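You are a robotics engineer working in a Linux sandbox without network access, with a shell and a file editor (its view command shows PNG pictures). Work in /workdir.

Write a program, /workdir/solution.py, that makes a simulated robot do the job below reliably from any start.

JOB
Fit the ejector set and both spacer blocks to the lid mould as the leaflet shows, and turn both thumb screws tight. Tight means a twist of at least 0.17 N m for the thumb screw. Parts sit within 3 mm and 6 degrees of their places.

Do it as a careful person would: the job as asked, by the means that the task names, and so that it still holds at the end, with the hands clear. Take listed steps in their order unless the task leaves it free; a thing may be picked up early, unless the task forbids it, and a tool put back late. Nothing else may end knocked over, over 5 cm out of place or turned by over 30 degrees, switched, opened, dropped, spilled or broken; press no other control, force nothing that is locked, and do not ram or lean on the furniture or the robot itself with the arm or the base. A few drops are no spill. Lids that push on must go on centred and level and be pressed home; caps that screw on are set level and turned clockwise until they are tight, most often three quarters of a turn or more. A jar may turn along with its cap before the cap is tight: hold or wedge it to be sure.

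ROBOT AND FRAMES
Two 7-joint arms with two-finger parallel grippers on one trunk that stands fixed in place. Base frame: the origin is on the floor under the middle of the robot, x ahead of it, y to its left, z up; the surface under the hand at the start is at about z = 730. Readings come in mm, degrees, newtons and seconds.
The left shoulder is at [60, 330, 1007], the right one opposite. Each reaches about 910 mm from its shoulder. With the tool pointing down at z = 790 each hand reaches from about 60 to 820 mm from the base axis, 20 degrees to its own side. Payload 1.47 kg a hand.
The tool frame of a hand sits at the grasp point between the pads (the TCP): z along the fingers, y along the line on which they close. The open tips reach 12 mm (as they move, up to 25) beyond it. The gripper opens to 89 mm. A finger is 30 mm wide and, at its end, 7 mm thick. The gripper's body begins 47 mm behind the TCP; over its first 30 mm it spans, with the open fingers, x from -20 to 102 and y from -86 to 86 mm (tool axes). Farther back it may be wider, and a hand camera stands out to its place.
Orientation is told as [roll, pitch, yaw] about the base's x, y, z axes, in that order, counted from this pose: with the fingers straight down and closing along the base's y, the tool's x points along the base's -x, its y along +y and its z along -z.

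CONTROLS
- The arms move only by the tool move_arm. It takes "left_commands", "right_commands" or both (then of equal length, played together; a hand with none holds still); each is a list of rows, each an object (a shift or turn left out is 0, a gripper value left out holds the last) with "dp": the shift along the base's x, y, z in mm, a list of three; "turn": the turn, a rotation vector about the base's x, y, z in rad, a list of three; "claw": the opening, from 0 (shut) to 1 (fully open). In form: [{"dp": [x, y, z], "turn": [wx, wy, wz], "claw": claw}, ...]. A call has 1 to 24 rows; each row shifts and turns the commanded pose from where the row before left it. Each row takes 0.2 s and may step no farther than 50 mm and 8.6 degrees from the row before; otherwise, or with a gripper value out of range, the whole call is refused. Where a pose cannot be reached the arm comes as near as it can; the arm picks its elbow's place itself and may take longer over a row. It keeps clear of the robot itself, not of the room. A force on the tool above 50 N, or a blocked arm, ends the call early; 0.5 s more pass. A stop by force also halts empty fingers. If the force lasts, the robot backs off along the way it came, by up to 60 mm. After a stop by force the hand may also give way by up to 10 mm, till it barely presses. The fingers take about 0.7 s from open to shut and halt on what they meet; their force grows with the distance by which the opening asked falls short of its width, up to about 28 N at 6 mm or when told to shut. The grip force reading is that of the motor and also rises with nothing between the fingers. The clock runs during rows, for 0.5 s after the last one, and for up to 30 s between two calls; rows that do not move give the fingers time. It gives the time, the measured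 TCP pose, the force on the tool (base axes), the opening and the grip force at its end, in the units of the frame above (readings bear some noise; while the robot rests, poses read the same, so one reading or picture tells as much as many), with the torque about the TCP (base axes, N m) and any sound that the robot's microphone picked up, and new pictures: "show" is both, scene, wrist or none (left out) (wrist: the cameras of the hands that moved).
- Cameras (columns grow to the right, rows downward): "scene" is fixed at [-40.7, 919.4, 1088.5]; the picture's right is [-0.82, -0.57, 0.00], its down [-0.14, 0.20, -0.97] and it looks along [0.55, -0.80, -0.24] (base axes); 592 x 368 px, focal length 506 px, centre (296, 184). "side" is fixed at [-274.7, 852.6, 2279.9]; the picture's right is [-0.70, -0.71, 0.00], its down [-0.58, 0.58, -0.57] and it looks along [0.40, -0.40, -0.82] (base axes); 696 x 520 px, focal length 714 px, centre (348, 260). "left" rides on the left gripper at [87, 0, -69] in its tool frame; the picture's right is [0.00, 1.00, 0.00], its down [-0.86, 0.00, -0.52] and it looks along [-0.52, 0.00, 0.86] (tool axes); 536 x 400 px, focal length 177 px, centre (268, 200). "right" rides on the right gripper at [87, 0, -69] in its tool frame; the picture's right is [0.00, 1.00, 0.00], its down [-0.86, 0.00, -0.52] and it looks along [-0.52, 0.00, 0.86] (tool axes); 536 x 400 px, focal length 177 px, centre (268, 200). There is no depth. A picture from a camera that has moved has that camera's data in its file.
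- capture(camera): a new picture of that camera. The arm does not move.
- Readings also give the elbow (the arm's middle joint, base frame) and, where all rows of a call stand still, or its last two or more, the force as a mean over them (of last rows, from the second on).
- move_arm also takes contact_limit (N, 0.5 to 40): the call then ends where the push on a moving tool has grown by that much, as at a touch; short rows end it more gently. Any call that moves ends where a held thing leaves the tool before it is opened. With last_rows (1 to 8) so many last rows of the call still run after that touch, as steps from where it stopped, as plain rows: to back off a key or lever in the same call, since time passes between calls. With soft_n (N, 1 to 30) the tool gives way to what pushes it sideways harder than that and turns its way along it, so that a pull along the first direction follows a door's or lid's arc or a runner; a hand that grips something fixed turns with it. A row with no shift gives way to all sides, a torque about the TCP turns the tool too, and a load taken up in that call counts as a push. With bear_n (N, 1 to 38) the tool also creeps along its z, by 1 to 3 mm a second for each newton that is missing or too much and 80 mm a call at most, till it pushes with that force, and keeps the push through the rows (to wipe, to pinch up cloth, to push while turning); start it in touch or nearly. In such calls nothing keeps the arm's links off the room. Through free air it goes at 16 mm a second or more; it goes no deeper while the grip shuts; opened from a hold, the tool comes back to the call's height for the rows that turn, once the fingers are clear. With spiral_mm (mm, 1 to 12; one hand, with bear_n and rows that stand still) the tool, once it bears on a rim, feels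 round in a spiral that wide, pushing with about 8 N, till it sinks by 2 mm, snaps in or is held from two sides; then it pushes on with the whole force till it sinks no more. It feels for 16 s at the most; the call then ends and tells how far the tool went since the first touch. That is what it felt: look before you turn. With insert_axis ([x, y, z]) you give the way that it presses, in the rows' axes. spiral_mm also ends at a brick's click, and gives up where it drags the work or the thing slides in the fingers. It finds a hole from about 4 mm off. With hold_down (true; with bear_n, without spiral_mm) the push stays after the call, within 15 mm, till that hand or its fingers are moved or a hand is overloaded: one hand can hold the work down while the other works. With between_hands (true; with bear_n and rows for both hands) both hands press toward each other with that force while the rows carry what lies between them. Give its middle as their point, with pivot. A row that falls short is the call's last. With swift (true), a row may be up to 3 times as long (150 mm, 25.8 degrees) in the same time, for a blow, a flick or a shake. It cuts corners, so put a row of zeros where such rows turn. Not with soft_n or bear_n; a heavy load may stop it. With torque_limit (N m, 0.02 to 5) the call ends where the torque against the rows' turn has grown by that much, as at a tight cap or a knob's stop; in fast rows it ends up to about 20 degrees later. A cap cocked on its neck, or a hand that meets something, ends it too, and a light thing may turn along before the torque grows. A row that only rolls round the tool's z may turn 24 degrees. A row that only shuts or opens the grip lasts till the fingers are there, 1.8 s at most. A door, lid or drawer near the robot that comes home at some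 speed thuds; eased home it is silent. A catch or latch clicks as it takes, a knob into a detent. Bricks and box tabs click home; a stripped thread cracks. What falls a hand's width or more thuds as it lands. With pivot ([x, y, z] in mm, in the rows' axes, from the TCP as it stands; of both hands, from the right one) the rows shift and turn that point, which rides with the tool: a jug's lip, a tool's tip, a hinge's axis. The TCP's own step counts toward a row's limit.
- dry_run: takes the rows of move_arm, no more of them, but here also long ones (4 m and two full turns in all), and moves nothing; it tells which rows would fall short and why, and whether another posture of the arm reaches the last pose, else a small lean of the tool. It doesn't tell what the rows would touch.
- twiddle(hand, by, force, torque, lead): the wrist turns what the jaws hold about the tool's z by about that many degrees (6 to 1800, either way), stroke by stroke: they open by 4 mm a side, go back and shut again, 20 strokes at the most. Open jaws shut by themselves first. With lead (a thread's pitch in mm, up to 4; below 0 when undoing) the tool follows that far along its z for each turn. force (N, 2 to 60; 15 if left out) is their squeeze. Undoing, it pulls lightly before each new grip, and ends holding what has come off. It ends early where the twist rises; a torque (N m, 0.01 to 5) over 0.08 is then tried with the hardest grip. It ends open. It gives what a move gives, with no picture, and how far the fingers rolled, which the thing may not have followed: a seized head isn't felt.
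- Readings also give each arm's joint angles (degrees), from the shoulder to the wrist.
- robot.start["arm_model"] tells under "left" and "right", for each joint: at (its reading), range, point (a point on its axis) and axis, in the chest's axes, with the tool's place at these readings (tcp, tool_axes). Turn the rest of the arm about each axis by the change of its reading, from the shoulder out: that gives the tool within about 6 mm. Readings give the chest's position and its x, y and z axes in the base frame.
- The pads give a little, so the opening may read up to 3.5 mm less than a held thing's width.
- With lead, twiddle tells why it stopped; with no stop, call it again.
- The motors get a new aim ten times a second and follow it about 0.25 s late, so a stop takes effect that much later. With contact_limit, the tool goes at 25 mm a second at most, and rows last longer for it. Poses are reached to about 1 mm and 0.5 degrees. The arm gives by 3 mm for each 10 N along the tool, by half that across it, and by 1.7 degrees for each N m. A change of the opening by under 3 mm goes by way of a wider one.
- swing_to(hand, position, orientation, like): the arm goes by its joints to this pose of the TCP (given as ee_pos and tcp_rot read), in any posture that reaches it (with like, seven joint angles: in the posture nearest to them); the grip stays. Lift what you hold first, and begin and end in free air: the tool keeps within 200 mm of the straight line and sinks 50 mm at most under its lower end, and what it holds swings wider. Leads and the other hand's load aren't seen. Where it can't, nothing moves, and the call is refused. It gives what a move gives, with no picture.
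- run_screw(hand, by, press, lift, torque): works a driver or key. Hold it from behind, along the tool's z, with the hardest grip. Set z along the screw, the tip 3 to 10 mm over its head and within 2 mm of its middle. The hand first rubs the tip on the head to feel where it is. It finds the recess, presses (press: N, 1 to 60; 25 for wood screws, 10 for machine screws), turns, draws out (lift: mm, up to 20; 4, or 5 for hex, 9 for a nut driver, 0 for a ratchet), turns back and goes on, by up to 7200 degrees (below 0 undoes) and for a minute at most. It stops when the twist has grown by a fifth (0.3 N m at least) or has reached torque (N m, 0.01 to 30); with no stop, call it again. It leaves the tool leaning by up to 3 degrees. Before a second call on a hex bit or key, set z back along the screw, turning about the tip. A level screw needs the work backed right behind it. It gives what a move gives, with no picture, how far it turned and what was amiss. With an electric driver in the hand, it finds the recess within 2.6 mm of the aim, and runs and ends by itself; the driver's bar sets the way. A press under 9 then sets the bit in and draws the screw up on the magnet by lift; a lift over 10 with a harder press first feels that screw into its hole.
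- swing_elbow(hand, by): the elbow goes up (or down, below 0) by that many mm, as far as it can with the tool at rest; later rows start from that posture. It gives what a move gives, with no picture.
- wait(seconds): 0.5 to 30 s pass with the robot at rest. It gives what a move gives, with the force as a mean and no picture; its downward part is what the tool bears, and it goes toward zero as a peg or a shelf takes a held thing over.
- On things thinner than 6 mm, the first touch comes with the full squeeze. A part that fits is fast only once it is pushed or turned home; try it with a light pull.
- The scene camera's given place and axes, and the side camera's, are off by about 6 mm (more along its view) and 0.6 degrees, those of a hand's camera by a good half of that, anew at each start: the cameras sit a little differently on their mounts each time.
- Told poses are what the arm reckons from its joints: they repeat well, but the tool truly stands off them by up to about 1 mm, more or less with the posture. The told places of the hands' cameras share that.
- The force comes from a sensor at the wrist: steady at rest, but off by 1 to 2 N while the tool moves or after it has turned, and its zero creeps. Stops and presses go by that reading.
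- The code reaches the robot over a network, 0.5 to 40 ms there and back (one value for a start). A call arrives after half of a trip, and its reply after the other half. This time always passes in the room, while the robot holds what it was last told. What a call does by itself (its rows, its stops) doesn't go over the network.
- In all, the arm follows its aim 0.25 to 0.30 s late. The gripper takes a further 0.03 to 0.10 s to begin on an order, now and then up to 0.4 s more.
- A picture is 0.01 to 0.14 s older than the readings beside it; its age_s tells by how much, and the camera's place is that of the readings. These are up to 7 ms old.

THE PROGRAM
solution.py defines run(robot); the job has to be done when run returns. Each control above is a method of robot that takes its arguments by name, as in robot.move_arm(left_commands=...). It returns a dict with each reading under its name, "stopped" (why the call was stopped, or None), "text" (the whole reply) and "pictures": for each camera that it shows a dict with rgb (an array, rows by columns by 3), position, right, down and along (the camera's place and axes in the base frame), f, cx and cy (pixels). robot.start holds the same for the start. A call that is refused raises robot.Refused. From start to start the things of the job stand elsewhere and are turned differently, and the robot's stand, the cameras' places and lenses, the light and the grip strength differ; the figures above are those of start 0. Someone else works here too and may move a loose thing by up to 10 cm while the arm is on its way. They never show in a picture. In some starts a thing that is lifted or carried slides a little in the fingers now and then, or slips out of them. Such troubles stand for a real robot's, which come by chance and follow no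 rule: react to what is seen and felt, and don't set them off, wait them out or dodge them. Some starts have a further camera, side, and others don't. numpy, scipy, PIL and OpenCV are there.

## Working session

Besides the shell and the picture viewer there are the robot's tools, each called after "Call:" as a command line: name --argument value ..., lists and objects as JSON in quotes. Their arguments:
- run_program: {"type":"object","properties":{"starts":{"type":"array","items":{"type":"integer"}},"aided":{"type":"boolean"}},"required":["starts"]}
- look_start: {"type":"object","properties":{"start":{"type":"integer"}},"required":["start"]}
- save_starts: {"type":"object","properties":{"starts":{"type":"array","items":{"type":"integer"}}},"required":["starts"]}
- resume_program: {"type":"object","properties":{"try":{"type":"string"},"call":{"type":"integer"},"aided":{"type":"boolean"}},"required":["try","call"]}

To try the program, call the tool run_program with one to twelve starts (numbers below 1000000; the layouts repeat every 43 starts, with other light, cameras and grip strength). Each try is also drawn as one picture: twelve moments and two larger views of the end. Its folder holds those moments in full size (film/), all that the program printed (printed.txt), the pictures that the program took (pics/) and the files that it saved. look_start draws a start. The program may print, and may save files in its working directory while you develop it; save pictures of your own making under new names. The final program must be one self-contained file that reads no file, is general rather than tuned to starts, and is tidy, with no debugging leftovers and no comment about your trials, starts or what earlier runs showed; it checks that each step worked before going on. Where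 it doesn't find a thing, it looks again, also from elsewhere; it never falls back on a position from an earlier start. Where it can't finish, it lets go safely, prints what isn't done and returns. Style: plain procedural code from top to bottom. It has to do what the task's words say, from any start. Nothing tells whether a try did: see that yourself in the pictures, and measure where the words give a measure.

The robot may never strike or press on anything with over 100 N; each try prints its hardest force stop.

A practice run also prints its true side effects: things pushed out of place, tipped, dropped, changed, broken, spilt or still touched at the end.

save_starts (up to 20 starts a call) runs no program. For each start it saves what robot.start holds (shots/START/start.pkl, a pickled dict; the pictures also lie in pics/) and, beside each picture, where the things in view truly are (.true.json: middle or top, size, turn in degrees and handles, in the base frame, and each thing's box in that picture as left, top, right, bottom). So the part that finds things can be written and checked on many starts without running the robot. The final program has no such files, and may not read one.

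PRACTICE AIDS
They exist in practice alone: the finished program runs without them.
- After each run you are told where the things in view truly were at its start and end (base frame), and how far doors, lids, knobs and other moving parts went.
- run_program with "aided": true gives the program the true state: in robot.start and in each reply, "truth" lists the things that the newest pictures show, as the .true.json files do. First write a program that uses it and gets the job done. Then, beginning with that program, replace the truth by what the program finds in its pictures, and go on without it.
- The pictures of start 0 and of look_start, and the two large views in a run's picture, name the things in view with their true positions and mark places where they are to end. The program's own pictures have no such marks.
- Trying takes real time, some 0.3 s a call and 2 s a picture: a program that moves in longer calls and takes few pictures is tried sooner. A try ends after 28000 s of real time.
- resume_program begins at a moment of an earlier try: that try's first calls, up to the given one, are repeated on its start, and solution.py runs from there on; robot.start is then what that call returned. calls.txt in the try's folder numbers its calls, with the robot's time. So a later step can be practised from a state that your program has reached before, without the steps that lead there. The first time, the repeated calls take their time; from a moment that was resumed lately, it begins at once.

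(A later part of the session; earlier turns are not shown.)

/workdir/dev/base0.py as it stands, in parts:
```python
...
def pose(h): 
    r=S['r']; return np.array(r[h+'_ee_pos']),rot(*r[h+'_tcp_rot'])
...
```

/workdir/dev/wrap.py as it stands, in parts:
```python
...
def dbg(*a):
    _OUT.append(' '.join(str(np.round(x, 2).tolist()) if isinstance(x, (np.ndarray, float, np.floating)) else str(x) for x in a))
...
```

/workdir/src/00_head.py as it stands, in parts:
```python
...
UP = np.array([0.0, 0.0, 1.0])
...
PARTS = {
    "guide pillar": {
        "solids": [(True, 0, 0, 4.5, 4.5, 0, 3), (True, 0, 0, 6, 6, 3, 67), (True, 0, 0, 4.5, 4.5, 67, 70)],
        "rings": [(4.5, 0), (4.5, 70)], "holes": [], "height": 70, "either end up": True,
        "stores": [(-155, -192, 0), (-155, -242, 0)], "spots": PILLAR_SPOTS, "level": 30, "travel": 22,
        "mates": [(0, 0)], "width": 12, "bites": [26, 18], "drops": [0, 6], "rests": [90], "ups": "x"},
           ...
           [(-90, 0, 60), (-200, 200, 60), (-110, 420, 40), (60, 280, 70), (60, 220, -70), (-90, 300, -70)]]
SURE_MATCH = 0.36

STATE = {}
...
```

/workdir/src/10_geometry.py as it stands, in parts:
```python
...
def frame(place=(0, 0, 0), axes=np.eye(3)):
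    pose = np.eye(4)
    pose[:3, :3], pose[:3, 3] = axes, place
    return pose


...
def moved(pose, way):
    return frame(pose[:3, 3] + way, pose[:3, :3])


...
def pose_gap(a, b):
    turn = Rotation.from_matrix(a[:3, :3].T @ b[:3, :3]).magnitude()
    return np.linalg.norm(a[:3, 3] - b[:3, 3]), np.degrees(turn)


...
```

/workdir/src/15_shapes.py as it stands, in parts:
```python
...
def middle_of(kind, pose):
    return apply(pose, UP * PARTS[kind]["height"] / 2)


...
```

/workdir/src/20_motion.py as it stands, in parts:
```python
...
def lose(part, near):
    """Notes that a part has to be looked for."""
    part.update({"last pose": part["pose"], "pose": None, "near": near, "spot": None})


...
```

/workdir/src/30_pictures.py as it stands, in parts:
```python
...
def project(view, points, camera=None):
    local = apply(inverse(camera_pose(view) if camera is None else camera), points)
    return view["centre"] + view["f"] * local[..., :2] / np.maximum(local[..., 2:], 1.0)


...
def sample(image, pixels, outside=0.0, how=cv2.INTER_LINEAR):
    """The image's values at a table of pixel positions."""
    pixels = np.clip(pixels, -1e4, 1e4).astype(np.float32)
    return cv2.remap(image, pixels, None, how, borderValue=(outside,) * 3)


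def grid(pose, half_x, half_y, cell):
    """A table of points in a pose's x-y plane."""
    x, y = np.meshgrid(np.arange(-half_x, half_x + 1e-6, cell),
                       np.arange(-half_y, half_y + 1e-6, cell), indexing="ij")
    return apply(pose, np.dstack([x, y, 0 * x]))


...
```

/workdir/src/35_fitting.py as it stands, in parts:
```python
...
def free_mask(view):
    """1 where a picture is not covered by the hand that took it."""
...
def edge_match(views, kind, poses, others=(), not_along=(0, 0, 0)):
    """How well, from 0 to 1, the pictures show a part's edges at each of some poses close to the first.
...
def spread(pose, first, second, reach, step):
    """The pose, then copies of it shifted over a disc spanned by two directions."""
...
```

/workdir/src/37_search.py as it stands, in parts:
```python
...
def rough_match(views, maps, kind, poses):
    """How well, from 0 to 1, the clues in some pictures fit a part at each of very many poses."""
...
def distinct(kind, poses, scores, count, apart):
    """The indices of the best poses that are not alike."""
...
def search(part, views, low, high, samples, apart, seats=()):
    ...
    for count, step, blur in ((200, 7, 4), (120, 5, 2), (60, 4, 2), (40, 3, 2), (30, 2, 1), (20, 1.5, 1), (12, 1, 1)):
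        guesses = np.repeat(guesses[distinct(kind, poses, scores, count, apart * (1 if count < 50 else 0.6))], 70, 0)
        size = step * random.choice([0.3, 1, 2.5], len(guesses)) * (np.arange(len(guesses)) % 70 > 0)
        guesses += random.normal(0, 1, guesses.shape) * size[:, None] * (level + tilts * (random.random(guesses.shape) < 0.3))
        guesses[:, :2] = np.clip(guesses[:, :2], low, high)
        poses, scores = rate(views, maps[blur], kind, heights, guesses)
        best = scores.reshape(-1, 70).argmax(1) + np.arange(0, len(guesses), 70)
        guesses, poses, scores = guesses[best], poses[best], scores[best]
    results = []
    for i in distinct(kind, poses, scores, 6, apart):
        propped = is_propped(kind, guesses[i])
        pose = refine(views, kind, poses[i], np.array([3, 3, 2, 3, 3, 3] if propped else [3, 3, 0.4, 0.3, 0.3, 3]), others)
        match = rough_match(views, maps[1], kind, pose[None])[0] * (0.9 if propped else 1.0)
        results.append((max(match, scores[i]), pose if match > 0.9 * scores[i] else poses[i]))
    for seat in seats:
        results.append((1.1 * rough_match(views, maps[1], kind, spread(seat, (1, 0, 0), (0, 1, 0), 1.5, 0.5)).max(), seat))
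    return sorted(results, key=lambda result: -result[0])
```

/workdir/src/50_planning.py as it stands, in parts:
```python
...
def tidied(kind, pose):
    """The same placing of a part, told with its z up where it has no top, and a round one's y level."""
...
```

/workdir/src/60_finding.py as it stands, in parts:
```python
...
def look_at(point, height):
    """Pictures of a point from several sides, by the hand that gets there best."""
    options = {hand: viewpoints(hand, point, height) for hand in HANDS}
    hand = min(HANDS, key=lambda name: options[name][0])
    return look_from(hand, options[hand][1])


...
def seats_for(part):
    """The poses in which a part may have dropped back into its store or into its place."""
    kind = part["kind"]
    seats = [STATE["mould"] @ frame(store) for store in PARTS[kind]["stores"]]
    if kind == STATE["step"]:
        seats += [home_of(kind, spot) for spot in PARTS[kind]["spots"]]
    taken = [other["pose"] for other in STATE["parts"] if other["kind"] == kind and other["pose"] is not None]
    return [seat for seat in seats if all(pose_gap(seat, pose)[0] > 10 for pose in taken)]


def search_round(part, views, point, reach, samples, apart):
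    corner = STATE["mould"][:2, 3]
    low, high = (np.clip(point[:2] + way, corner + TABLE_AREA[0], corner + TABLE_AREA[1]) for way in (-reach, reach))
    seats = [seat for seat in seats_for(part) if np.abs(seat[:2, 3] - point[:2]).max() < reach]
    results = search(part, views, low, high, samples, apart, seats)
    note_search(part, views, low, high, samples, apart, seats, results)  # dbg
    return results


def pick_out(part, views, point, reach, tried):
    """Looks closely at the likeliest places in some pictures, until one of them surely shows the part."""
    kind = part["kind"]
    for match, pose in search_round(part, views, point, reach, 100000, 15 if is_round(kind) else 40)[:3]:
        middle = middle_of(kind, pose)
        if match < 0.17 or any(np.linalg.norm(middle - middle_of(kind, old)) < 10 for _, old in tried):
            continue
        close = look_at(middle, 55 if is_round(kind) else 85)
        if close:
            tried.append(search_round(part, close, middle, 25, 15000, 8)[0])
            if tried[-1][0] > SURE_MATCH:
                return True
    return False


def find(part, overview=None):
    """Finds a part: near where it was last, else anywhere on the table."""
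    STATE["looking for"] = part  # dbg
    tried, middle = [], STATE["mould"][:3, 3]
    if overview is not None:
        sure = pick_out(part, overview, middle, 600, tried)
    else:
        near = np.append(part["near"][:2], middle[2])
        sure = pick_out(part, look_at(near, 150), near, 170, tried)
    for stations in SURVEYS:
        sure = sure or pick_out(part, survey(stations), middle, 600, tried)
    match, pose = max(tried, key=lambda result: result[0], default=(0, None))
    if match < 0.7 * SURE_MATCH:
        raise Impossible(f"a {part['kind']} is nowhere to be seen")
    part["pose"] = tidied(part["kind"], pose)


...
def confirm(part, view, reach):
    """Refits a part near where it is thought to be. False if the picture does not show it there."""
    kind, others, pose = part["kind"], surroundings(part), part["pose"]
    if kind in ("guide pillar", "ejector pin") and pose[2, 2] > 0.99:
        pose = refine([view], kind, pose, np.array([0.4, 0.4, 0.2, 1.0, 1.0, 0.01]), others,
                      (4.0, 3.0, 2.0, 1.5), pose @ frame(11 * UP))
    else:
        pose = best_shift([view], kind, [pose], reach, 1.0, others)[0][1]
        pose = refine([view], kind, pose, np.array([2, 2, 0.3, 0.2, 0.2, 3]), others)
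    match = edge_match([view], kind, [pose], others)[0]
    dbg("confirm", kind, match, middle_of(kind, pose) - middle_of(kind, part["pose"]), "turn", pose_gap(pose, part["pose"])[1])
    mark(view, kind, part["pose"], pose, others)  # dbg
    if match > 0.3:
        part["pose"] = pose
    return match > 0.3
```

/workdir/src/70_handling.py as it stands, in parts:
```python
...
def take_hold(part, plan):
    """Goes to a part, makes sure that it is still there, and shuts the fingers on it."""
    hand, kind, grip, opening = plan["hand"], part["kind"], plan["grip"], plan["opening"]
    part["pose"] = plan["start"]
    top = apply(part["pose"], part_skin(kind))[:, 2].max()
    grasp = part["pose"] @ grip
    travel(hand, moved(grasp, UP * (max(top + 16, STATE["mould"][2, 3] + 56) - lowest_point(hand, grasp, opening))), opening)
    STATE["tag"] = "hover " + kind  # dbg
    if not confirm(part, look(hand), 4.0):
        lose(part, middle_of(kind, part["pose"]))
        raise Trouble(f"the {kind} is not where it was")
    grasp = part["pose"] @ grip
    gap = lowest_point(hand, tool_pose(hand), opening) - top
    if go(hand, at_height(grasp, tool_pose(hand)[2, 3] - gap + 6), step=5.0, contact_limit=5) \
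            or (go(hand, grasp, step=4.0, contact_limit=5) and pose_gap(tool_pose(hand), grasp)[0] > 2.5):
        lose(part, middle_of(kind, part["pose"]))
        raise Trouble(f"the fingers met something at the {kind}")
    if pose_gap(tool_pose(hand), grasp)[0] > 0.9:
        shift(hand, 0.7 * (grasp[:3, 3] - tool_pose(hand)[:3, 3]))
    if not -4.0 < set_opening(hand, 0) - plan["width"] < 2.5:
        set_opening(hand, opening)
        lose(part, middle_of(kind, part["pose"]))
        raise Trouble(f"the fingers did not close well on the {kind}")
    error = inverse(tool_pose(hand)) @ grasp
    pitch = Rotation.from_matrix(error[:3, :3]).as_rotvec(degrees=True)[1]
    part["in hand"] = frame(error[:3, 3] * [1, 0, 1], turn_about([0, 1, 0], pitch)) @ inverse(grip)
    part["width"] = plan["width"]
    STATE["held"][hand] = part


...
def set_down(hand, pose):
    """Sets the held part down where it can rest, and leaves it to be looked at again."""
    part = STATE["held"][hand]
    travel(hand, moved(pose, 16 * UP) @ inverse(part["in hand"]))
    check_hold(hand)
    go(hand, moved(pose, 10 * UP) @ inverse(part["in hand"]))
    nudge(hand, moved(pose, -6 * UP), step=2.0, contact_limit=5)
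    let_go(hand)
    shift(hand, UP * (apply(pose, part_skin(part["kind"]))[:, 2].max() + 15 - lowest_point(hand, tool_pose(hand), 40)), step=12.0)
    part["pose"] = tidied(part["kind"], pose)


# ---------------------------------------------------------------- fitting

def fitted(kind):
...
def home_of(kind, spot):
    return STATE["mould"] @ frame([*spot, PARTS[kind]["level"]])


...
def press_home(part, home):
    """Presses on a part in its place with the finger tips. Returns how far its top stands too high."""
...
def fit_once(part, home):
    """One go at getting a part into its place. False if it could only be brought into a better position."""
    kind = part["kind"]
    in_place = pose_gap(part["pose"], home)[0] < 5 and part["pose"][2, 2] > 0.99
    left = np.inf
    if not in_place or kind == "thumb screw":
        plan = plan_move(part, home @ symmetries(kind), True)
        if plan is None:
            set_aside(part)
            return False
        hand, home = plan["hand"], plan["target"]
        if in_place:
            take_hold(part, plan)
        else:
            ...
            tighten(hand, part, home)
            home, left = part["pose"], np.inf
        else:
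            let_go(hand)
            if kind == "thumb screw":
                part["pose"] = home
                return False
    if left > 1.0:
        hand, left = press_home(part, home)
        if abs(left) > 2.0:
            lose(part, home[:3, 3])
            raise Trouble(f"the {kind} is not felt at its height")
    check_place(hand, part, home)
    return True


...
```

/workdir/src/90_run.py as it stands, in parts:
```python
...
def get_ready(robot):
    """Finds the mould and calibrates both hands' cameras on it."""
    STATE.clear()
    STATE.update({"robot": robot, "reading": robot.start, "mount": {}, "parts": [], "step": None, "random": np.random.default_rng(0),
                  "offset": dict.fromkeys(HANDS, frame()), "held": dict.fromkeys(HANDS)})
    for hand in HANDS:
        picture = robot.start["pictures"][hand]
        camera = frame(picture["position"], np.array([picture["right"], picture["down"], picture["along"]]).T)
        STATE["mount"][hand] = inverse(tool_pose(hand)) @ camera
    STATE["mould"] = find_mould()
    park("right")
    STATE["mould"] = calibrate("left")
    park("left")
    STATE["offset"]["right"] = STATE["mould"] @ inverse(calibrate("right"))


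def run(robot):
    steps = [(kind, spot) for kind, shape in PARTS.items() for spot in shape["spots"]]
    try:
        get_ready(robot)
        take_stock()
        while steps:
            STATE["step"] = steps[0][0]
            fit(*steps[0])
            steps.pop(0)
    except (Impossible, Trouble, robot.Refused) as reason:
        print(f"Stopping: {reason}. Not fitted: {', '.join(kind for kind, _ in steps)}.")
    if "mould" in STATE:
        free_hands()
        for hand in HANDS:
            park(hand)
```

```bash
cd /workdir && cat > dev/ed.py <<'EOF'
def sub(p, *pairs):
    p='/workdir/'+p; s=open(p).read()
    for a,b in zip(pairs[::2],pairs[1::2]):
        assert s.count(a)==1,(p,s.count(a),a)
        s=s.replace(a,b)
    open(p,'w').write(s)
EOF
python3 - <<'EOF'
import sys;sys.path.insert(0,'dev')
from ed import sub
sub('src/37_search.py','''        match = rough_match(views, maps[1], kind, pose[None])[0] * (0.9 if propped else 1.0)
        results.append((max(match, scores[i]), pose if match > 0.9 * scores[i] else poses[i]))
    for seat in seats:
        results.append((1.1 * rough_match(views, maps[1], kind, spread(seat, (1, 0, 0), (0, 1, 0), 1.5, 0.5)).max(), seat))
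''','''        results.append(best_of(np.array([pose, poses[i]]), 0.93 if propped else 1.0))
    results += [best_of(seat, 1.05) for seat in seats]
''','''    results = []
    for i in distinct(kind, poses, scores, 6, apart):
''','''
    def best_of(choices, weight):
        rough = rough_match(views, maps[1], kind, choices)
        choice = choices[rough.argmax()]
        return weight * (rough.max() + edge_match(views, kind, [choice], others)[0]) / 2, choice

    results = []
    for i in distinct(kind, poses, scores, 6, apart):
''')
sub('src/00_head.py','SURE_MATCH = 0.36','SURE_MATCH = 0.46')
sub('src/60_finding.py','''    """The poses in which a part may have dropped back into its store or into its place."""
    kind = part["kind"]
    seats = [STATE["mould"] @ frame(store) for store in PARTS[kind]["stores"]]
    if kind == STATE["step"]:
        seats += [home_of(kind, spot) for spot in PARTS[kind]["spots"]]
    taken = [other["pose"] for other in STATE["parts"] if other["kind"] == kind and other["pose"] is not None]
    return [seat for seat in seats if all(pose_gap(seat, pose)[0] > 10 for pose in taken)]
''','''    """For each free store of a part, and for its place, the poses in which it may have dropped into it."""
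    kind, shape = part["kind"], PARTS[part["kind"]]
    seats = [STATE["mould"] @ frame(store) for store in shape["stores"]]
    if kind == STATE["step"][0]:
        seats.append(home_of(*STATE["step"]))
    taken = [other["pose"] for other in STATE["parts"] if other["kind"] == kind and other["pose"] is not None]
    return [np.concatenate([spread(moved(seat, height * UP), (1, 0, 0), (0, 1, 0), 1.5, 0.75)
                            for height in range(0, shape["travel"], 2)])
            for seat in seats if all(pose_gap(seat, pose)[0] > 10 for pose in taken)]


def pin_is_seated(views, home):
    """Whether a recess of the pin plate shows the even face of a pin's head, and no hole."""
    disc = grid(frame(), 4, 4, 0.5).reshape(-1, 3)
    disc = disc[np.linalg.norm(disc, axis=1) < 3.7] + UP * PARTS["ejector pin"]["height"]
    discs = spread(home, (1, 0, 0), (0, 1, 0), 2.0, 0.5)[:, None, :3, 3] + disc
    unevenness = [np.log(sample(view["rgb"].mean(2), project(view, discs)) + 25).std(1).min()
                  for view in views if sample(free_mask(view), project(view, discs)).all()]
    dbg("seated", np.array(unevenness))
    return bool(unevenness) and np.median(unevenness) < 0.14
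''','np.abs(seat[:2, 3] - point[:2])','np.abs(seat[0, :2, 3] - point[:2])',
'if match < 0.17 or','if match < SURE_MATCH / 2 or',
'''        near = np.append(part["near"][:2], middle[2])
''','''        near, home = np.append(part["near"][:2], middle[2]), home_of(*STATE["step"])
        if part["kind"] == STATE["step"][0] == "ejector pin" and np.linalg.norm(near - home[:3, 3]) < 40 \\
                and pin_is_seated(look_at(middle_of("ejector pin", home), 85), home):
            part.update({"pose": home, "stayed": True})
            return
''','''    if match < 0.7 * SURE_MATCH:''','''    if match < 0.75 * SURE_MATCH:''',
'''    part["pose"] = tidied(part["kind"], pose)


def take_stock''','''    part["pose"] = tidied(part["kind"], pose)
    part["stayed"] = "near" in part and np.linalg.norm((middle_of(part["kind"], pose) - part["near"])[:2]) < 3


def take_stock''',
'''    return match > 0.3
''','''    return match > 0.3 or part.get("stayed", False)
''')
sub('src/20_motion.py','"last pose": part["pose"], ','')
sub('src/90_run.py','STATE["step"] = steps[0][0]','STATE["step"] = steps[0]')
sub('src/70_handling.py','''    in_place = pose_gap(part["pose"], home)[0] < 5 and part["pose"][2, 2] > 0.99
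    left = np.inf
''','''    beside, above = np.split(middle_of(kind, part["pose"]) - middle_of(kind, home), [2])
    nearly = 5 if kind == "thumb screw" or part.pop("pressed", False) else PARTS[kind]["travel"] - 3
    in_place = np.linalg.norm(beside) < 3 and above < nearly and part["pose"][2, 2] > 0.99
    left = np.inf
''','''        hand, left = press_home(part, home)
''','''        hand, left = press_home(part, home)
        part["pressed"] = True
''','''    part["width"] = plan["width"]
''','''    part["width"], part["stayed"] = plan["width"], False
''')
sub('src/90_run.py','"step": None,','"step": (None, None),')
EOF
dev/build.sh
```

```text
(no output)
```

Call:
run_program --starts '[1,29,30,28,37,41,2,20,36,16]' --aided true

```text
start 1: the program ran to its end; ended at 251 s after 122 calls; force stops 0; side effects: mould pillar is still touched; picture: runs/011_start1/film.png
truly, at the start (base frame, mm): pin plate middle [548.0, 325.0, 756.0], turned -90.0 degrees; back plate middle [548.0, -215.0, 756.0], turned -90.0 degrees; guide pillar middle [343.0, -137.0, 777.0], turned -90.0 degrees; spring sleeve middle [357.0, 52.0, 752.0], turned -80.0 degrees; spacer block middle [437.0, 302.0, 766.0], turned 89.0 degrees; guide pillar middle [343.0, -187.0, 777.0], turned -90.0 degrees; spring sleeve middle [256.0, -262.0, 742.0], turned 106.0 degrees; spacer block middle [438.0, -215.0, 766.0], turned -88.0 degrees; ejector pin middle [343.0, 394.0, 778.0], turned -90.0 degrees; ejector pin middle [343.0, 348.0, 778.0], turned -90.0 degrees; ejector pin middle [343.0, 302.0, 778.0], turned -90.0 degrees; ejector pin middle [343.0, 256.0, 778.0], turned -90.0 degrees; thumb screw middle [343.0, -239.0, 768.0], turned -90.0 degrees; thumb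 screw middle [343.0, -293.0, 768.0], turned -90.0 degrees; lid mould middle [498.0, 55.0, 774.0], turned -90.0 degrees; mould kit board middle [458.0, 55.0, 748.0], turned -90.0 degrees
truly, at the end (base frame, mm): pin plate middle [548.0, 325.0, 756.0], turned -90.0 degrees; back plate middle [548.0, -215.0, 756.0], turned -90.0 degrees; guide pillar middle [497.0, 133.0, 843.0], turned -75.0 degrees; spring sleeve middle [357.0, 52.0, 752.0], turned -80.0 degrees; spacer block middle [437.0, 302.0, 766.0], turned 89.0 degrees; guide pillar middle [343.0, -187.0, 777.0], turned -90.0 degrees; spring sleeve middle [256.0, -262.0, 742.0], turned 106.0 degrees; spacer block middle [438.0, -215.0, 766.0], turned -88.0 degrees; ejector pin middle [343.0, 394.0, 778.0], turned -90.0 degrees; ejector pin middle [343.0, 348.0, 778.0], turned -90.0 degrees; ejector pin middle [343.0, 302.0, 778.0], turned -90.0 degrees; ejector pin middle [343.0, 256.0, 778.0], turned -90.0 degrees; thumb screw middle [343.0, -239.0, 768.0], turned -90.0 degrees; thumb screw middle [343.0, -293.0, 768.0], turned -90.0 degrees; lid mould middle [498.0, 55.0, 774.0], turned -90.0 degrees; mould kit board middle [458.0, 55.0, 748.0], turned -90.0 degrees
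Traceback (most recent call last):
  File "solution.py", line 1714, in run
    _run(robot)
    ~~~~^^^^^^^
  File "solution.py", line 1652, in run
    fit(*steps[0])
    ~~~^^^^^^^^^^^
  File "solution.py", line 1618, in fit
    if fit_once(part, home):
       ~~~~~~~~^^^^^^^^^^^^
  File "solution.py", line 1552, in fit_once
    check_hold(hand)
    ~~~~~~~~~~^^^^^^
  File "solution.py", line 1362, in check_hold
    match = edge_match([view], kind, [moved(pose, -slide * UP) for slide in slides], across=UP)
TypeError: edge_match() got an unexpected keyword argument 'across'

start 29: the program ran to its end; ended at 251 s after 124 calls; force stops 0; side effects: mould pillar is still touched; picture: runs/011_start29/film.png
truly, at the start (base frame, mm): pin plate middle [598.0, 225.0, 756.0], turned -90.0 degrees; back plate middle [598.0, -315.0, 756.0], turned -90.0 degrees; guide pillar middle [393.0, -237.0, 777.0], turned -90.0 degrees; spring sleeve middle [514.0, -196.0, 752.0], turned 166.0 degrees; spacer block middle [478.0, 180.0, 766.0], turned 91.0 degrees; guide pillar middle [393.0, -287.0, 777.0], turned -90.0 degrees; spring sleeve middle [309.0, 103.0, 742.0], turned -76.0 degrees; spacer block middle [460.0, -390.0, 766.0], turned 80.0 degrees; ejector pin middle [393.0, 294.0, 778.0], turned -90.0 degrees; ejector pin middle [393.0, 248.0, 778.0], turned -90.0 degrees; ejector pin middle [393.0, 202.0, 778.0], turned -90.0 degrees; ejector pin middle [393.0, 156.0, 778.0], turned -90.0 degrees; thumb screw middle [393.0, -339.0, 768.0], turned -90.0 degrees; thumb screw middle [393.0, -393.0, 768.0], turned -90.0 degrees; lid mould middle [548.0, -45.0, 774.0], turned -90.0 degrees; mould kit board middle [508.0, -45.0, 748.0], turned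 -90.0 degrees
truly, at the end (base frame, mm): pin plate middle [598.0, 225.0, 756.0], turned -90.0 degrees; back plate middle [598.0, -315.0, 756.0], turned -90.0 degrees; guide pillar middle [549.0, 33.0, 842.0], turned -75.0 degrees; spring sleeve middle [514.0, -196.0, 752.0], turned 166.0 degrees; spacer block middle [478.0, 180.0, 766.0], turned 91.0 degrees; guide pillar middle [393.0, -287.0, 777.0], turned -90.0 degrees; spring sleeve middle [309.0, 103.0, 742.0], turned -76.0 degrees; spacer block middle [460.0, -390.0, 766.0], turned 80.0 degrees; ejector pin middle [393.0, 294.0, 778.0], turned -90.0 degrees; ejector pin middle [393.0, 248.0, 778.0], turned -90.0 degrees; ejector pin middle [393.0, 202.0, 778.0], turned -90.0 degrees; ejector pin middle [393.0, 156.0, 778.0], turned -90.0 degrees; thumb screw middle [393.0, -339.0, 768.0], turned -90.0 degrees; thumb screw middle [393.0, -393.0, 768.0], turned -90.0 degrees; lid mould middle [548.0, -45.0, 774.0], turned -90.0 degrees; mould kit board middle [508.0, -45.0, 748.0], turned -90.0 degrees
Traceback (most recent call last):
  File "solution.py", line 1714, in run
    _run(robot)
    ~~~~^^^^^^^
  File "solution.py", line 1652, in run
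    fit(*steps[0])
    ~~~^^^^^^^^^^^
  File "solution.py", line 1618, in fit
    if fit_once(part, home):
       ~~~~~~~~^^^^^^^^^^^^
  File "solution.py", line 1552, in fit_once
    check_hold(hand)
    ~~~~~~~~~~^^^^^^
  File "solution.py", line 1362, in check_hold
    match = edge_match([view], kind, [moved(pose, -slide * UP) for slide in slides], across=UP)
TypeError: edge_match() got an unexpected keyword argument 'across'

start 30: the program ran to its end; ended at 253 s after 125 calls; force stops 0; side effects: mould pillar is still touched; picture: runs/011_start30/film.png
truly, at the start (base frame, mm): pin plate middle [598.0, 375.0, 756.0], turned -90.0 degrees; back plate middle [598.0, -165.0, 756.0], turned -90.0 degrees; guide pillar middle [393.0, -87.0, 777.0], turned -90.0 degrees; spring sleeve middle [310.0, -122.0, 742.0], turned -94.0 degrees; spacer block middle [490.0, 526.0, 766.0], turned 174.0 degrees; guide pillar middle [393.0, -137.0, 777.0], turned -90.0 degrees; spring sleeve middle [362.0, 251.0, 752.0], turned -71.0 degrees; spacer block middle [498.0, -203.0, 766.0], turned -107.0 degrees; ejector pin middle [393.0, 444.0, 778.0], turned -90.0 degrees; ejector pin middle [393.0, 398.0, 778.0], turned -90.0 degrees; ejector pin middle [393.0, 352.0, 778.0], turned -90.0 degrees; ejector pin middle [393.0, 306.0, 778.0], turned -90.0 degrees; thumb screw middle [393.0, -189.0, 768.0], turned -90.0 degrees; thumb screw middle [393.0, -243.0, 768.0], turned -90.0 degrees; lid mould middle [548.0, 105.0, 774.0], turned -90.0 degrees; mould kit board middle [508.0, 105.0, 748.0], turned -90.0 degrees
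truly, at the end (base frame, mm): pin plate middle [598.0, 375.0, 756.0], turned -90.0 degrees; back plate middle [598.0, -165.0, 756.0], turned -90.0 degrees; guide pillar middle [548.0, 183.0, 843.0], turned -61.0 degrees; spring sleeve middle [310.0, -122.0, 742.0], turned -94.0 degrees; spacer block middle [490.0, 526.0, 766.0], turned 174.0 degrees; guide pillar middle [393.0, -137.0, 777.0], turned -90.0 degrees; spring sleeve middle [362.0, 251.0, 752.0], turned -71.0 degrees; spacer block middle [498.0, -203.0, 766.0], turned -107.0 degrees; ejector pin middle [393.0, 444.0, 778.0], turned -90.0 degrees; ejector pin middle [393.0, 398.0, 778.0], turned -90.0 degrees; ejector pin middle [393.0, 352.0, 778.0], turned -90.0 degrees; ejector pin middle [393.0, 306.0, 778.0], turned -90.0 degrees; thumb screw middle [393.0, -189.0, 768.0], turned -90.0 degrees; thumb screw middle [393.0, -243.0, 768.0], turned -90.0 degrees; lid mould middle [548.0, 105.0, 774.0], turned -90.0 degrees; mould kit board middle [508.0, 105.0, 748.0], turned -90.0 degrees
Traceback (most recent call last):
  File "solution.py", line 1714, in run
    _run(robot)
    ~~~~^^^^^^^
  File "solution.py", line 1652, in run
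    fit(*steps[0])
    ~~~^^^^^^^^^^^
  File "solution.py", line 1618, in fit
    if fit_once(part, home):
       ~~~~~~~~^^^^^^^^^^^^
  File "solution.py", line 1552, in fit_once
    check_hold(hand)
    ~~~~~~~~~~^^^^^^
  File "solution.py", line 1362, in check_hold
    match = edge_match([view], kind, [moved(pose, -slide * UP) for slide in slides], across=UP)
TypeError: edge_match() got an unexpected keyword argument 'across'

start 28: the program ran to its end; ended at 243 s after 123 calls; force stops 0; side effects: mould pillar is still touched; picture: runs/011_start28/film.png
truly, at the start (base frame, mm): pin plate middle [598.0, 275.0, 756.0], turned -90.0 degrees; back plate middle [598.0, -265.0, 756.0], turned -90.0 degrees; guide pillar middle [393.0, -187.0, 777.0], turned -90.0 degrees; spring sleeve middle [406.0, 21.0, 752.0], turned 11.0 degrees; spacer block middle [347.0, 77.0, 766.0], turned -99.0 degrees; guide pillar middle [393.0, -237.0, 777.0], turned -90.0 degrees; spring sleeve middle [444.0, 185.0, 752.0], turned -103.0 degrees; spacer block middle [418.0, -448.0, 764.0], turned -159.0 degrees; ejector pin middle [393.0, 344.0, 778.0], turned -90.0 degrees; ejector pin middle [393.0, 298.0, 778.0], turned -90.0 degrees; ejector pin middle [393.0, 252.0, 778.0], turned -90.0 degrees; ejector pin middle [393.0, 206.0, 778.0], turned -90.0 degrees; thumb screw middle [393.0, -289.0, 768.0], turned -90.0 degrees; thumb screw middle [393.0, -343.0, 768.0], turned -90.0 degrees; reject base with a missing corner middle [220.0, 710.0, 861.0], turned 98.0 degrees; marker pen middle [209.0, 930.0, 859.0], turned -15.0 degrees
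truly, at the end (base frame, mm): pin plate middle [598.0, 275.0, 756.0], turned -90.0 degrees; back plate middle [598.0, -265.0, 756.0], turned -90.0 degrees; guide pillar middle [550.0, 83.0, 843.0], turned -75.0 degrees; spring sleeve middle [406.0, 21.0, 752.0], turned 11.0 degrees; spacer block middle [347.0, 77.0, 766.0], turned -99.0 degrees; guide pillar middle [393.0, -237.0, 777.0], turned -90.0 degrees; spring sleeve middle [444.0, 185.0, 752.0], turned -103.0 degrees; spacer block middle [418.0, -448.0, 764.0], turned -159.0 degrees; ejector pin middle [393.0, 344.0, 778.0], turned -90.0 degrees; ejector pin middle [393.0, 298.0, 778.0], turned -90.0 degrees; ejector pin middle [393.0, 252.0, 778.0], turned -90.0 degrees; ejector pin middle [393.0, 206.0, 778.0], turned -90.0 degrees; thumb screw middle [393.0, -289.0, 768.0], turned -90.0 degrees; thumb screw middle [393.0, -343.0, 768.0], turned -90.0 degrees; lid mould middle [548.0, 5.0, 774.0], turned -90.0 degrees; mould kit board middle [508.0, 5.0, 748.0], turned -90.0 degrees
Traceback (most recent call last):
  File "solution.py", line 1714, in run
    _run(robot)
    ~~~~^^^^^^^
  File "solution.py", line 1652, in run
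    fit(*steps[0])
    ~~~^^^^^^^^^^^
  File "solution.py", line 1618, in fit
    if fit_once(part, home):
       ~~~~~~~~^^^^^^^^^^^^
  File "solution.py", line 1552, in fit_once
    check_hold(hand)
    ~~~~~~~~~~^^^^^^
  File "solution.py", line 1362, in check_hold
    match = edge_match([view], kind, [moved(pose, -slide * UP) for slide in slides], across=UP)
TypeError: edge_match() got an unexpected keyword argument 'across'

start 37: the program ran to its end; ended at 240 s after 122 calls; force stops 0; side effects: mould pillar is still touched; picture: runs/011_start37/film.png
truly, at the start (base frame, mm): pin plate middle [548.0, 275.0, 756.0], turned -90.0 degrees; back plate middle [548.0, -265.0, 756.0], turned -90.0 degrees; guide pillar middle [343.0, -187.0, 777.0], turned -90.0 degrees; spring sleeve middle [342.0, 171.0, 752.0], turned -33.0 degrees; spacer block middle [447.0, 229.0, 766.0], turned -80.0 degrees; guide pillar middle [343.0, -237.0, 777.0], turned -90.0 degrees; spring sleeve middle [370.0, 104.0, 752.0], turned -75.0 degrees; spacer block middle [395.0, -477.0, 741.0], turned 7.0 degrees; ejector pin middle [343.0, 344.0, 778.0], turned -90.0 degrees; ejector pin middle [343.0, 298.0, 778.0], turned -90.0 degrees; ejector pin middle [343.0, 252.0, 778.0], turned -90.0 degrees; ejector pin middle [343.0, 206.0, 778.0], turned -90.0 degrees; thumb screw middle [343.0, -289.0, 768.0], turned -90.0 degrees; thumb screw middle [343.0, -343.0, 768.0], turned -90.0 degrees; lid mould middle [498.0, 5.0, 774.0], turned -90.0 degrees; mould kit board middle [458.0, 5.0, 748.0], turned -90.0 degrees
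truly, at the end (base frame, mm): pin plate middle [548.0, 275.0, 756.0], turned -90.0 degrees; back plate middle [548.0, -265.0, 756.0], turned -90.0 degrees; guide pillar middle [497.0, 84.0, 844.0], turned -75.0 degrees; spring sleeve middle [342.0, 171.0, 752.0], turned -33.0 degrees; spacer block middle [447.0, 229.0, 766.0], turned -80.0 degrees; guide pillar middle [343.0, -237.0, 777.0], turned -90.0 degrees; spring sleeve middle [370.0, 104.0, 752.0], turned -75.0 degrees; spacer block middle [395.0, -477.0, 741.0], turned 7.0 degrees; ejector pin middle [343.0, 344.0, 778.0], turned -90.0 degrees; ejector pin middle [343.0, 298.0, 778.0], turned -90.0 degrees; ejector pin middle [343.0, 252.0, 778.0], turned -90.0 degrees; ejector pin middle [343.0, 206.0, 778.0], turned -90.0 degrees; thumb screw middle [343.0, -289.0, 768.0], turned -90.0 degrees; thumb screw middle [343.0, -343.0, 768.0], turned -90.0 degrees; lid mould middle [498.0, 5.0, 774.0], turned -90.0 degrees; mould kit board middle [458.0, 5.0, 748.0], turned -90.0 degrees
Traceback (most recent call last):
  File "solution.py", line 1714, in run
    _run(robot)
    ~~~~^^^^^^^
  File "solution.py", line 1652, in run
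    fit(*steps[0])
    ~~~^^^^^^^^^^^
  File "solution.py", line 1618, in fit
    if fit_once(part, home):
       ~~~~~~~~^^^^^^^^^^^^
  File "solution.py", line 1552, in fit_once
    check_hold(hand)
    ~~~~~~~~~~^^^^^^
  File "solution.py", line 1362, in check_hold
    match = edge_match([view], kind, [moved(pose, -slide * UP) for slide in slides], across=UP)
TypeError: edge_match() got an unexpected keyword argument 'across'

start 41: the program ran to its end; ended at 245 s after 123 calls; force stops 0; side effects: mould pillar is still touched; picture: runs/011_start41/film.png
truly, at the start (base frame, mm): pin plate middle [498.0, 325.0, 756.0], turned -90.0 degrees; back plate middle [498.0, -215.0, 756.0], turned -90.0 degrees; guide pillar middle [293.0, -137.0, 777.0], turned -90.0 degrees; spring sleeve middle [223.0, 32.0, 740.0], turned -97.0 degrees; spacer block middle [226.0, 414.0, 754.0], turned -90.0 degrees; guide pillar middle [293.0, -187.0, 777.0], turned -90.0 degrees; spring sleeve middle [333.0, 9.0, 752.0], turned 28.0 degrees; spacer block middle [350.0, -286.0, 766.0], turned 85.0 degrees; ejector pin middle [293.0, 394.0, 778.0], turned -90.0 degrees; ejector pin middle [293.0, 348.0, 778.0], turned -90.0 degrees; ejector pin middle [293.0, 302.0, 778.0], turned -90.0 degrees; ejector pin middle [293.0, 256.0, 778.0], turned -90.0 degrees; thumb screw middle [293.0, -239.0, 768.0], turned -90.0 degrees; thumb screw middle [293.0, -293.0, 768.0], turned -90.0 degrees; lid mould middle [448.0, 55.0, 774.0], turned -90.0 degrees; mould kit board middle [408.0, 55.0, 748.0], turned -90.0 degrees
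truly, at the end (base frame, mm): pin plate middle [498.0, 325.0, 756.0], turned -90.0 degrees; back plate middle [498.0, -215.0, 756.0], turned -90.0 degrees; guide pillar middle [448.0, 133.0, 843.0], turned -90.0 degrees; spring sleeve middle [223.0, 32.0, 740.0], turned -97.0 degrees; spacer block middle [226.0, 414.0, 754.0], turned -90.0 degrees; guide pillar middle [293.0, -187.0, 777.0], turned -90.0 degrees; spring sleeve middle [333.0, 9.0, 752.0], turned 28.0 degrees; spacer block middle [350.0, -286.0, 766.0], turned 85.0 degrees; ejector pin middle [293.0, 394.0, 778.0], turned -90.0 degrees; ejector pin middle [293.0, 348.0, 778.0], turned -90.0 degrees; ejector pin middle [293.0, 302.0, 778.0], turned -90.0 degrees; ejector pin middle [293.0, 256.0, 778.0], turned -90.0 degrees; thumb screw middle [293.0, -239.0, 768.0], turned -90.0 degrees; thumb screw middle [293.0, -293.0, 768.0], turned -90.0 degrees; lid mould middle [448.0, 55.0, 774.0], turned -90.0 degrees; mould kit board middle [408.0, 55.0, 748.0], turned -90.0 degrees
Traceback (most recent call last):
  File "solution.py", line 1714, in run
    _run(robot)
    ~~~~^^^^^^^
  File "solution.py", line 1652, in run
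    fit(*steps[0])
    ~~~^^^^^^^^^^^
  File "solution.py", line 1618, in fit
    if fit_once(part, home):
       ~~~~~~~~^^^^^^^^^^^^
  File "solution.py", line 1552, in fit_once
    check_hold(hand)
    ~~~~~~~~~~^^^^^^
  File "solution.py", line 1362, in check_hold
    match = edge_match([view], kind, [moved(pose, -slide * UP) for slide in slides], across=UP)
TypeError: edge_match() got an unexpected keyword argument 'across'

start 2: the program ran to its end; ended at 241 s after 121 calls; force stops 0; side effects: mould pillar is still touched; picture: runs/011_start2/film.png
truly, at the start (base frame, mm): pin plate middle [498.0, 275.0, 756.0], turned -90.0 degrees; back plate middle [498.0, -265.0, 756.0], turned -90.0 degrees; guide pillar middle [293.0, -187.0, 777.0], turned -90.0 degrees; spring sleeve middle [240.0, 352.0, 752.0], turned -113.0 degrees; spacer block middle [388.0, 275.0, 766.0], turned -92.0 degrees; guide pillar middle [293.0, -237.0, 777.0], turned -90.0 degrees; spring sleeve middle [258.0, -76.0, 752.0], turned 21.0 degrees; spacer block middle [419.0, -370.0, 766.0], turned 85.0 degrees; ejector pin middle [293.0, 344.0, 778.0], turned -90.0 degrees; ejector pin middle [293.0, 298.0, 778.0], turned -90.0 degrees; ejector pin middle [293.0, 252.0, 778.0], turned -90.0 degrees; ejector pin middle [293.0, 206.0, 778.0], turned -90.0 degrees; thumb screw middle [293.0, -289.0, 768.0], turned -90.0 degrees; thumb screw middle [293.0, -343.0, 768.0], turned -90.0 degrees; lid mould middle [448.0, 5.0, 774.0], turned -90.0 degrees; mould kit board middle [408.0, 5.0, 748.0], turned -90.0 degrees
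truly, at the end (base frame, mm): pin plate middle [498.0, 275.0, 756.0], turned -90.0 degrees; back plate middle [498.0, -265.0, 756.0], turned -90.0 degrees; guide pillar middle [448.0, 83.0, 843.0], turned -75.0 degrees; spring sleeve middle [240.0, 352.0, 752.0], turned -113.0 degrees; spacer block middle [388.0, 275.0, 766.0], turned -92.0 degrees; guide pillar middle [293.0, -237.0, 777.0], turned -90.0 degrees; spring sleeve middle [258.0, -76.0, 752.0], turned 21.0 degrees; spacer block middle [419.0, -370.0, 766.0], turned 85.0 degrees; ejector pin middle [293.0, 344.0, 778.0], turned -90.0 degrees; ejector pin middle [293.0, 298.0, 778.0], turned -90.0 degrees; ejector pin middle [293.0, 252.0, 778.0], turned -90.0 degrees; ejector pin middle [293.0, 206.0, 778.0], turned -90.0 degrees; thumb screw middle [293.0, -289.0, 768.0], turned -90.0 degrees; thumb screw middle [293.0, -343.0, 768.0], turned -90.0 degrees; lid mould middle [448.0, 5.0, 774.0], turned -90.0 degrees; mould kit board middle [408.0, 5.0, 748.0], turned -90.0 degrees
Traceback (most recent call last):
  File "solution.py", line 1714, in run
    _run(robot)
    ~~~~^^^^^^^
  File "solution.py", line 1652, in run
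    fit(*steps[0])
    ~~~^^^^^^^^^^^
  File "solution.py", line 1618, in fit
    if fit_once(part, home):
       ~~~~~~~~^^^^^^^^^^^^
  File "solution.py", line 1552, in fit_once
    check_hold(hand)
    ~~~~~~~~~~^^^^^^
  File "solution.py", line 1362, in check_hold
    match = edge_match([view], kind, [moved(pose, -slide * UP) for slide in slides], across=UP)
TypeError: edge_match() got an unexpected keyword argument 'across'

start 20: the program ran to its end; ended at 234 s after 121 calls; force stops 0; side effects: mould pillar is still touched; picture: runs/011_start20/film.png
truly, at the start (base frame, mm): pin plate middle [698.0, 225.0, 756.0], turned -90.0 degrees; back plate middle [698.0, -315.0, 756.0], turned -90.0 degrees; guide pillar middle [493.0, -237.0, 777.0], turned -90.0 degrees; spring sleeve middle [447.0, -260.0, 752.0], turned -150.0 degrees; spacer block middle [506.0, 363.0, 766.0], turned -159.0 degrees; guide pillar middle [493.0, -287.0, 777.0], turned -90.0 degrees; spring sleeve middle [567.0, 158.0, 752.0], turned 137.0 degrees; spacer block middle [480.0, -60.0, 766.0], turned -94.0 degrees; ejector pin middle [493.0, 294.0, 778.0], turned -90.0 degrees; ejector pin middle [493.0, 248.0, 778.0], turned -90.0 degrees; ejector pin middle [493.0, 202.0, 778.0], turned -90.0 degrees; ejector pin middle [493.0, 156.0, 778.0], turned -90.0 degrees; thumb screw middle [493.0, -339.0, 768.0], turned -90.0 degrees; thumb screw middle [493.0, -393.0, 768.0], turned -90.0 degrees; lid mould middle [648.0, -45.0, 774.0], turned -90.0 degrees; mould kit board middle [608.0, -45.0, 748.0], turned -90.0 degrees
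truly, at the end (base frame, mm): pin plate middle [698.0, 225.0, 756.0], turned -90.0 degrees; back plate middle [698.0, -315.0, 756.0], turned -90.0 degrees; guide pillar middle [647.0, 34.0, 843.0], turned -75.0 degrees; spring sleeve middle [447.0, -260.0, 752.0], turned -150.0 degrees; spacer block middle [506.0, 363.0, 766.0], turned -159.0 degrees; guide pillar middle [493.0, -287.0, 777.0], turned -90.0 degrees; spring sleeve middle [567.0, 158.0, 752.0], turned 137.0 degrees; spacer block middle [480.0, -60.0, 766.0], turned -94.0 degrees; ejector pin middle [493.0, 294.0, 778.0], turned -90.0 degrees; ejector pin middle [493.0, 248.0, 778.0], turned -90.0 degrees; ejector pin middle [493.0, 202.0, 778.0], turned -90.0 degrees; ejector pin middle [493.0, 156.0, 778.0], turned -90.0 degrees; thumb screw middle [493.0, -339.0, 768.0], turned -90.0 degrees; thumb screw middle [493.0, -393.0, 768.0], turned -90.0 degrees; lid mould middle [648.0, -45.0, 774.0], turned -90.0 degrees; mould kit board middle [608.0, -45.0, 748.0], turned -90.0 degrees
Traceback (most recent call last):
  File "solution.py", line 1714, in run
    _run(robot)
    ~~~~^^^^^^^
  File "solution.py", line 1652, in run
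    fit(*steps[0])
    ~~~^^^^^^^^^^^
  File "solution.py", line 1618, in fit
    if fit_once(part, home):
       ~~~~~~~~^^^^^^^^^^^^
  File "solution.py", line 1552, in fit_once
    check_hold(hand)
    ~~~~~~~~~~^^^^^^
  File "solution.py", line 1362, in check_hold
    match = edge_match([view], kind, [moved(pose, -slide * UP) for slide in slides], across=UP)
TypeError: edge_match() got an unexpected keyword argument 'across'

start 36: the program ran to its end; ended at 300 s after 154 calls; force stops 0; side effects: mould pillar is still touched; picture: runs/011_start36/film.png
truly, at the start (base frame, mm): pin plate middle [698.0, 225.0, 756.0], turned -90.0 degrees; back plate middle [698.0, -315.0, 756.0], turned -90.0 degrees; guide pillar middle [493.0, -237.0, 777.0], turned -90.0 degrees; spring sleeve middle [414.0, 313.0, 740.0], turned 123.0 degrees; spacer block middle [507.0, 383.0, 766.0], turned -10.0 degrees; guide pillar middle [493.0, -287.0, 777.0], turned -90.0 degrees; spring sleeve middle [452.0, 92.0, 752.0], turned -63.0 degrees; spacer block middle [610.0, -308.0, 766.0], turned -92.0 degrees; ejector pin middle [493.0, 294.0, 778.0], turned -90.0 degrees; ejector pin middle [493.0, 248.0, 778.0], turned -90.0 degrees; ejector pin middle [493.0, 202.0, 778.0], turned -90.0 degrees; ejector pin middle [493.0, 156.0, 778.0], turned -90.0 degrees; thumb screw middle [493.0, -339.0, 768.0], turned -90.0 degrees; thumb screw middle [493.0, -393.0, 768.0], turned -90.0 degrees; lid mould middle [648.0, -45.0, 774.0], turned -90.0 degrees; mould kit board middle [608.0, -45.0, 748.0], turned -90.0 degrees
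truly, at the end (base frame, mm): pin plate middle [698.0, 225.0, 756.0], turned -90.0 degrees; back plate middle [698.0, -315.0, 756.0], turned -90.0 degrees; guide pillar middle [649.0, 33.0, 843.0], turned -75.0 degrees; spring sleeve middle [414.0, 313.0, 740.0], turned 123.0 degrees; spacer block middle [507.0, 383.0, 766.0], turned -10.0 degrees; guide pillar middle [493.0, -287.0, 777.0], turned -90.0 degrees; spring sleeve middle [452.0, 92.0, 752.0], turned -63.0 degrees; spacer block middle [610.0, -308.0, 766.0], turned -92.0 degrees; ejector pin middle [493.0, 294.0, 778.0], turned -90.0 degrees; ejector pin middle [493.0, 248.0, 778.0], turned -90.0 degrees; ejector pin middle [493.0, 202.0, 778.0], turned -90.0 degrees; ejector pin middle [493.0, 156.0, 778.0], turned -90.0 degrees; thumb screw middle [493.0, -339.0, 768.0], turned -90.0 degrees; thumb screw middle [493.0, -393.0, 768.0], turned -90.0 degrees; lid mould middle [648.0, -45.0, 774.0], turned -90.0 degrees; mould kit board middle [608.0, -45.0, 748.0], turned -90.0 degrees
Traceback (most recent call last):
  File "solution.py", line 1714, in run
    _run(robot)
    ~~~~^^^^^^^
  File "solution.py", line 1652, in run
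    fit(*steps[0])
    ~~~^^^^^^^^^^^
  File "solution.py", line 1618, in fit
    if fit_once(part, home):
       ~~~~~~~~^^^^^^^^^^^^
  File "solution.py", line 1552, in fit_once
    check_hold(hand)
    ~~~~~~~~~~^^^^^^
  File "solution.py", line 1362, in check_hold
    match = edge_match([view], kind, [moved(pose, -slide * UP) for slide in slides], across=UP)
TypeError: edge_match() got an unexpected keyword argument 'across'

start 16: the program ran to its end; ended at 231 s after 121 calls; force stops 0; side effects: mould pillar is still touched; picture: runs/011_start16/film.png
truly, at the start (base frame, mm): pin plate middle [548.0, 275.0, 756.0], turned -90.0 degrees; back plate middle [548.0, -265.0, 756.0], turned -90.0 degrees; guide pillar middle [343.0, -187.0, 777.0], turned -90.0 degrees; spring sleeve middle [385.0, -49.0, 752.0], turned -74.0 degrees; spacer block middle [402.0, 156.0, 766.0], turned -4.0 degrees; guide pillar middle [343.0, -237.0, 777.0], turned -90.0 degrees; spring sleeve middle [600.0, -34.0, 752.0], turned -172.0 degrees; spacer block middle [411.0, -142.0, 766.0], turned 180.0 degrees; ejector pin middle [343.0, 344.0, 778.0], turned -90.0 degrees; ejector pin middle [343.0, 298.0, 778.0], turned -90.0 degrees; ejector pin middle [343.0, 252.0, 778.0], turned -90.0 degrees; ejector pin middle [343.0, 206.0, 778.0], turned -90.0 degrees; thumb screw middle [343.0, -289.0, 768.0], turned -90.0 degrees; thumb screw middle [343.0, -343.0, 768.0], turned -90.0 degrees; lid mould middle [498.0, 5.0, 774.0], turned -90.0 degrees; mould kit board middle [458.0, 5.0, 748.0], turned -90.0 degrees
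truly, at the end (base frame, mm): pin plate middle [548.0, 275.0, 756.0], turned -90.0 degrees; back plate middle [548.0, -265.0, 756.0], turned -90.0 degrees; guide pillar middle [498.0, 84.0, 843.0], turned -75.0 degrees; spring sleeve middle [385.0, -49.0, 752.0], turned -74.0 degrees; spacer block middle [402.0, 156.0, 766.0], turned -4.0 degrees; guide pillar middle [343.0, -237.0, 777.0], turned -90.0 degrees; spring sleeve middle [600.0, -34.0, 752.0], turned -172.0 degrees; spacer block middle [411.0, -142.0, 766.0], turned 180.0 degrees; ejector pin middle [343.0, 344.0, 778.0], turned -90.0 degrees; ejector pin middle [343.0, 298.0, 778.0], turned -90.0 degrees; ejector pin middle [343.0, 252.0, 778.0], turned -90.0 degrees; ejector pin middle [343.0, 206.0, 778.0], turned -90.0 degrees; thumb screw middle [343.0, -289.0, 768.0], turned -90.0 degrees; thumb screw middle [343.0, -343.0, 768.0], turned -90.0 degrees; lid mould middle [498.0, 5.0, 774.0], turned -90.0 degrees; mould kit board middle [458.0, 5.0, 748.0], turned -90.0 degrees
Traceback (most recent call last):
  File "solution.py", line 1714, in run
    _run(robot)
    ~~~~^^^^^^^
  File "solution.py", line 1652, in run
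    fit(*steps[0])
    ~~~^^^^^^^^^^^
  File "solution.py", line 1618, in fit
    if fit_once(part, home):
       ~~~~~~~~^^^^^^^^^^^^
  File "solution.py", line 1552, in fit_once
    check_hold(hand)
    ~~~~~~~~~~^^^^^^
  File "solution.py", line 1362, in check_hold
    match = edge_match([view], kind, [moved(pose, -slide * UP) for slide in slides], across=UP)
TypeError: edge_match() got an unexpected keyword argument 'across'
```

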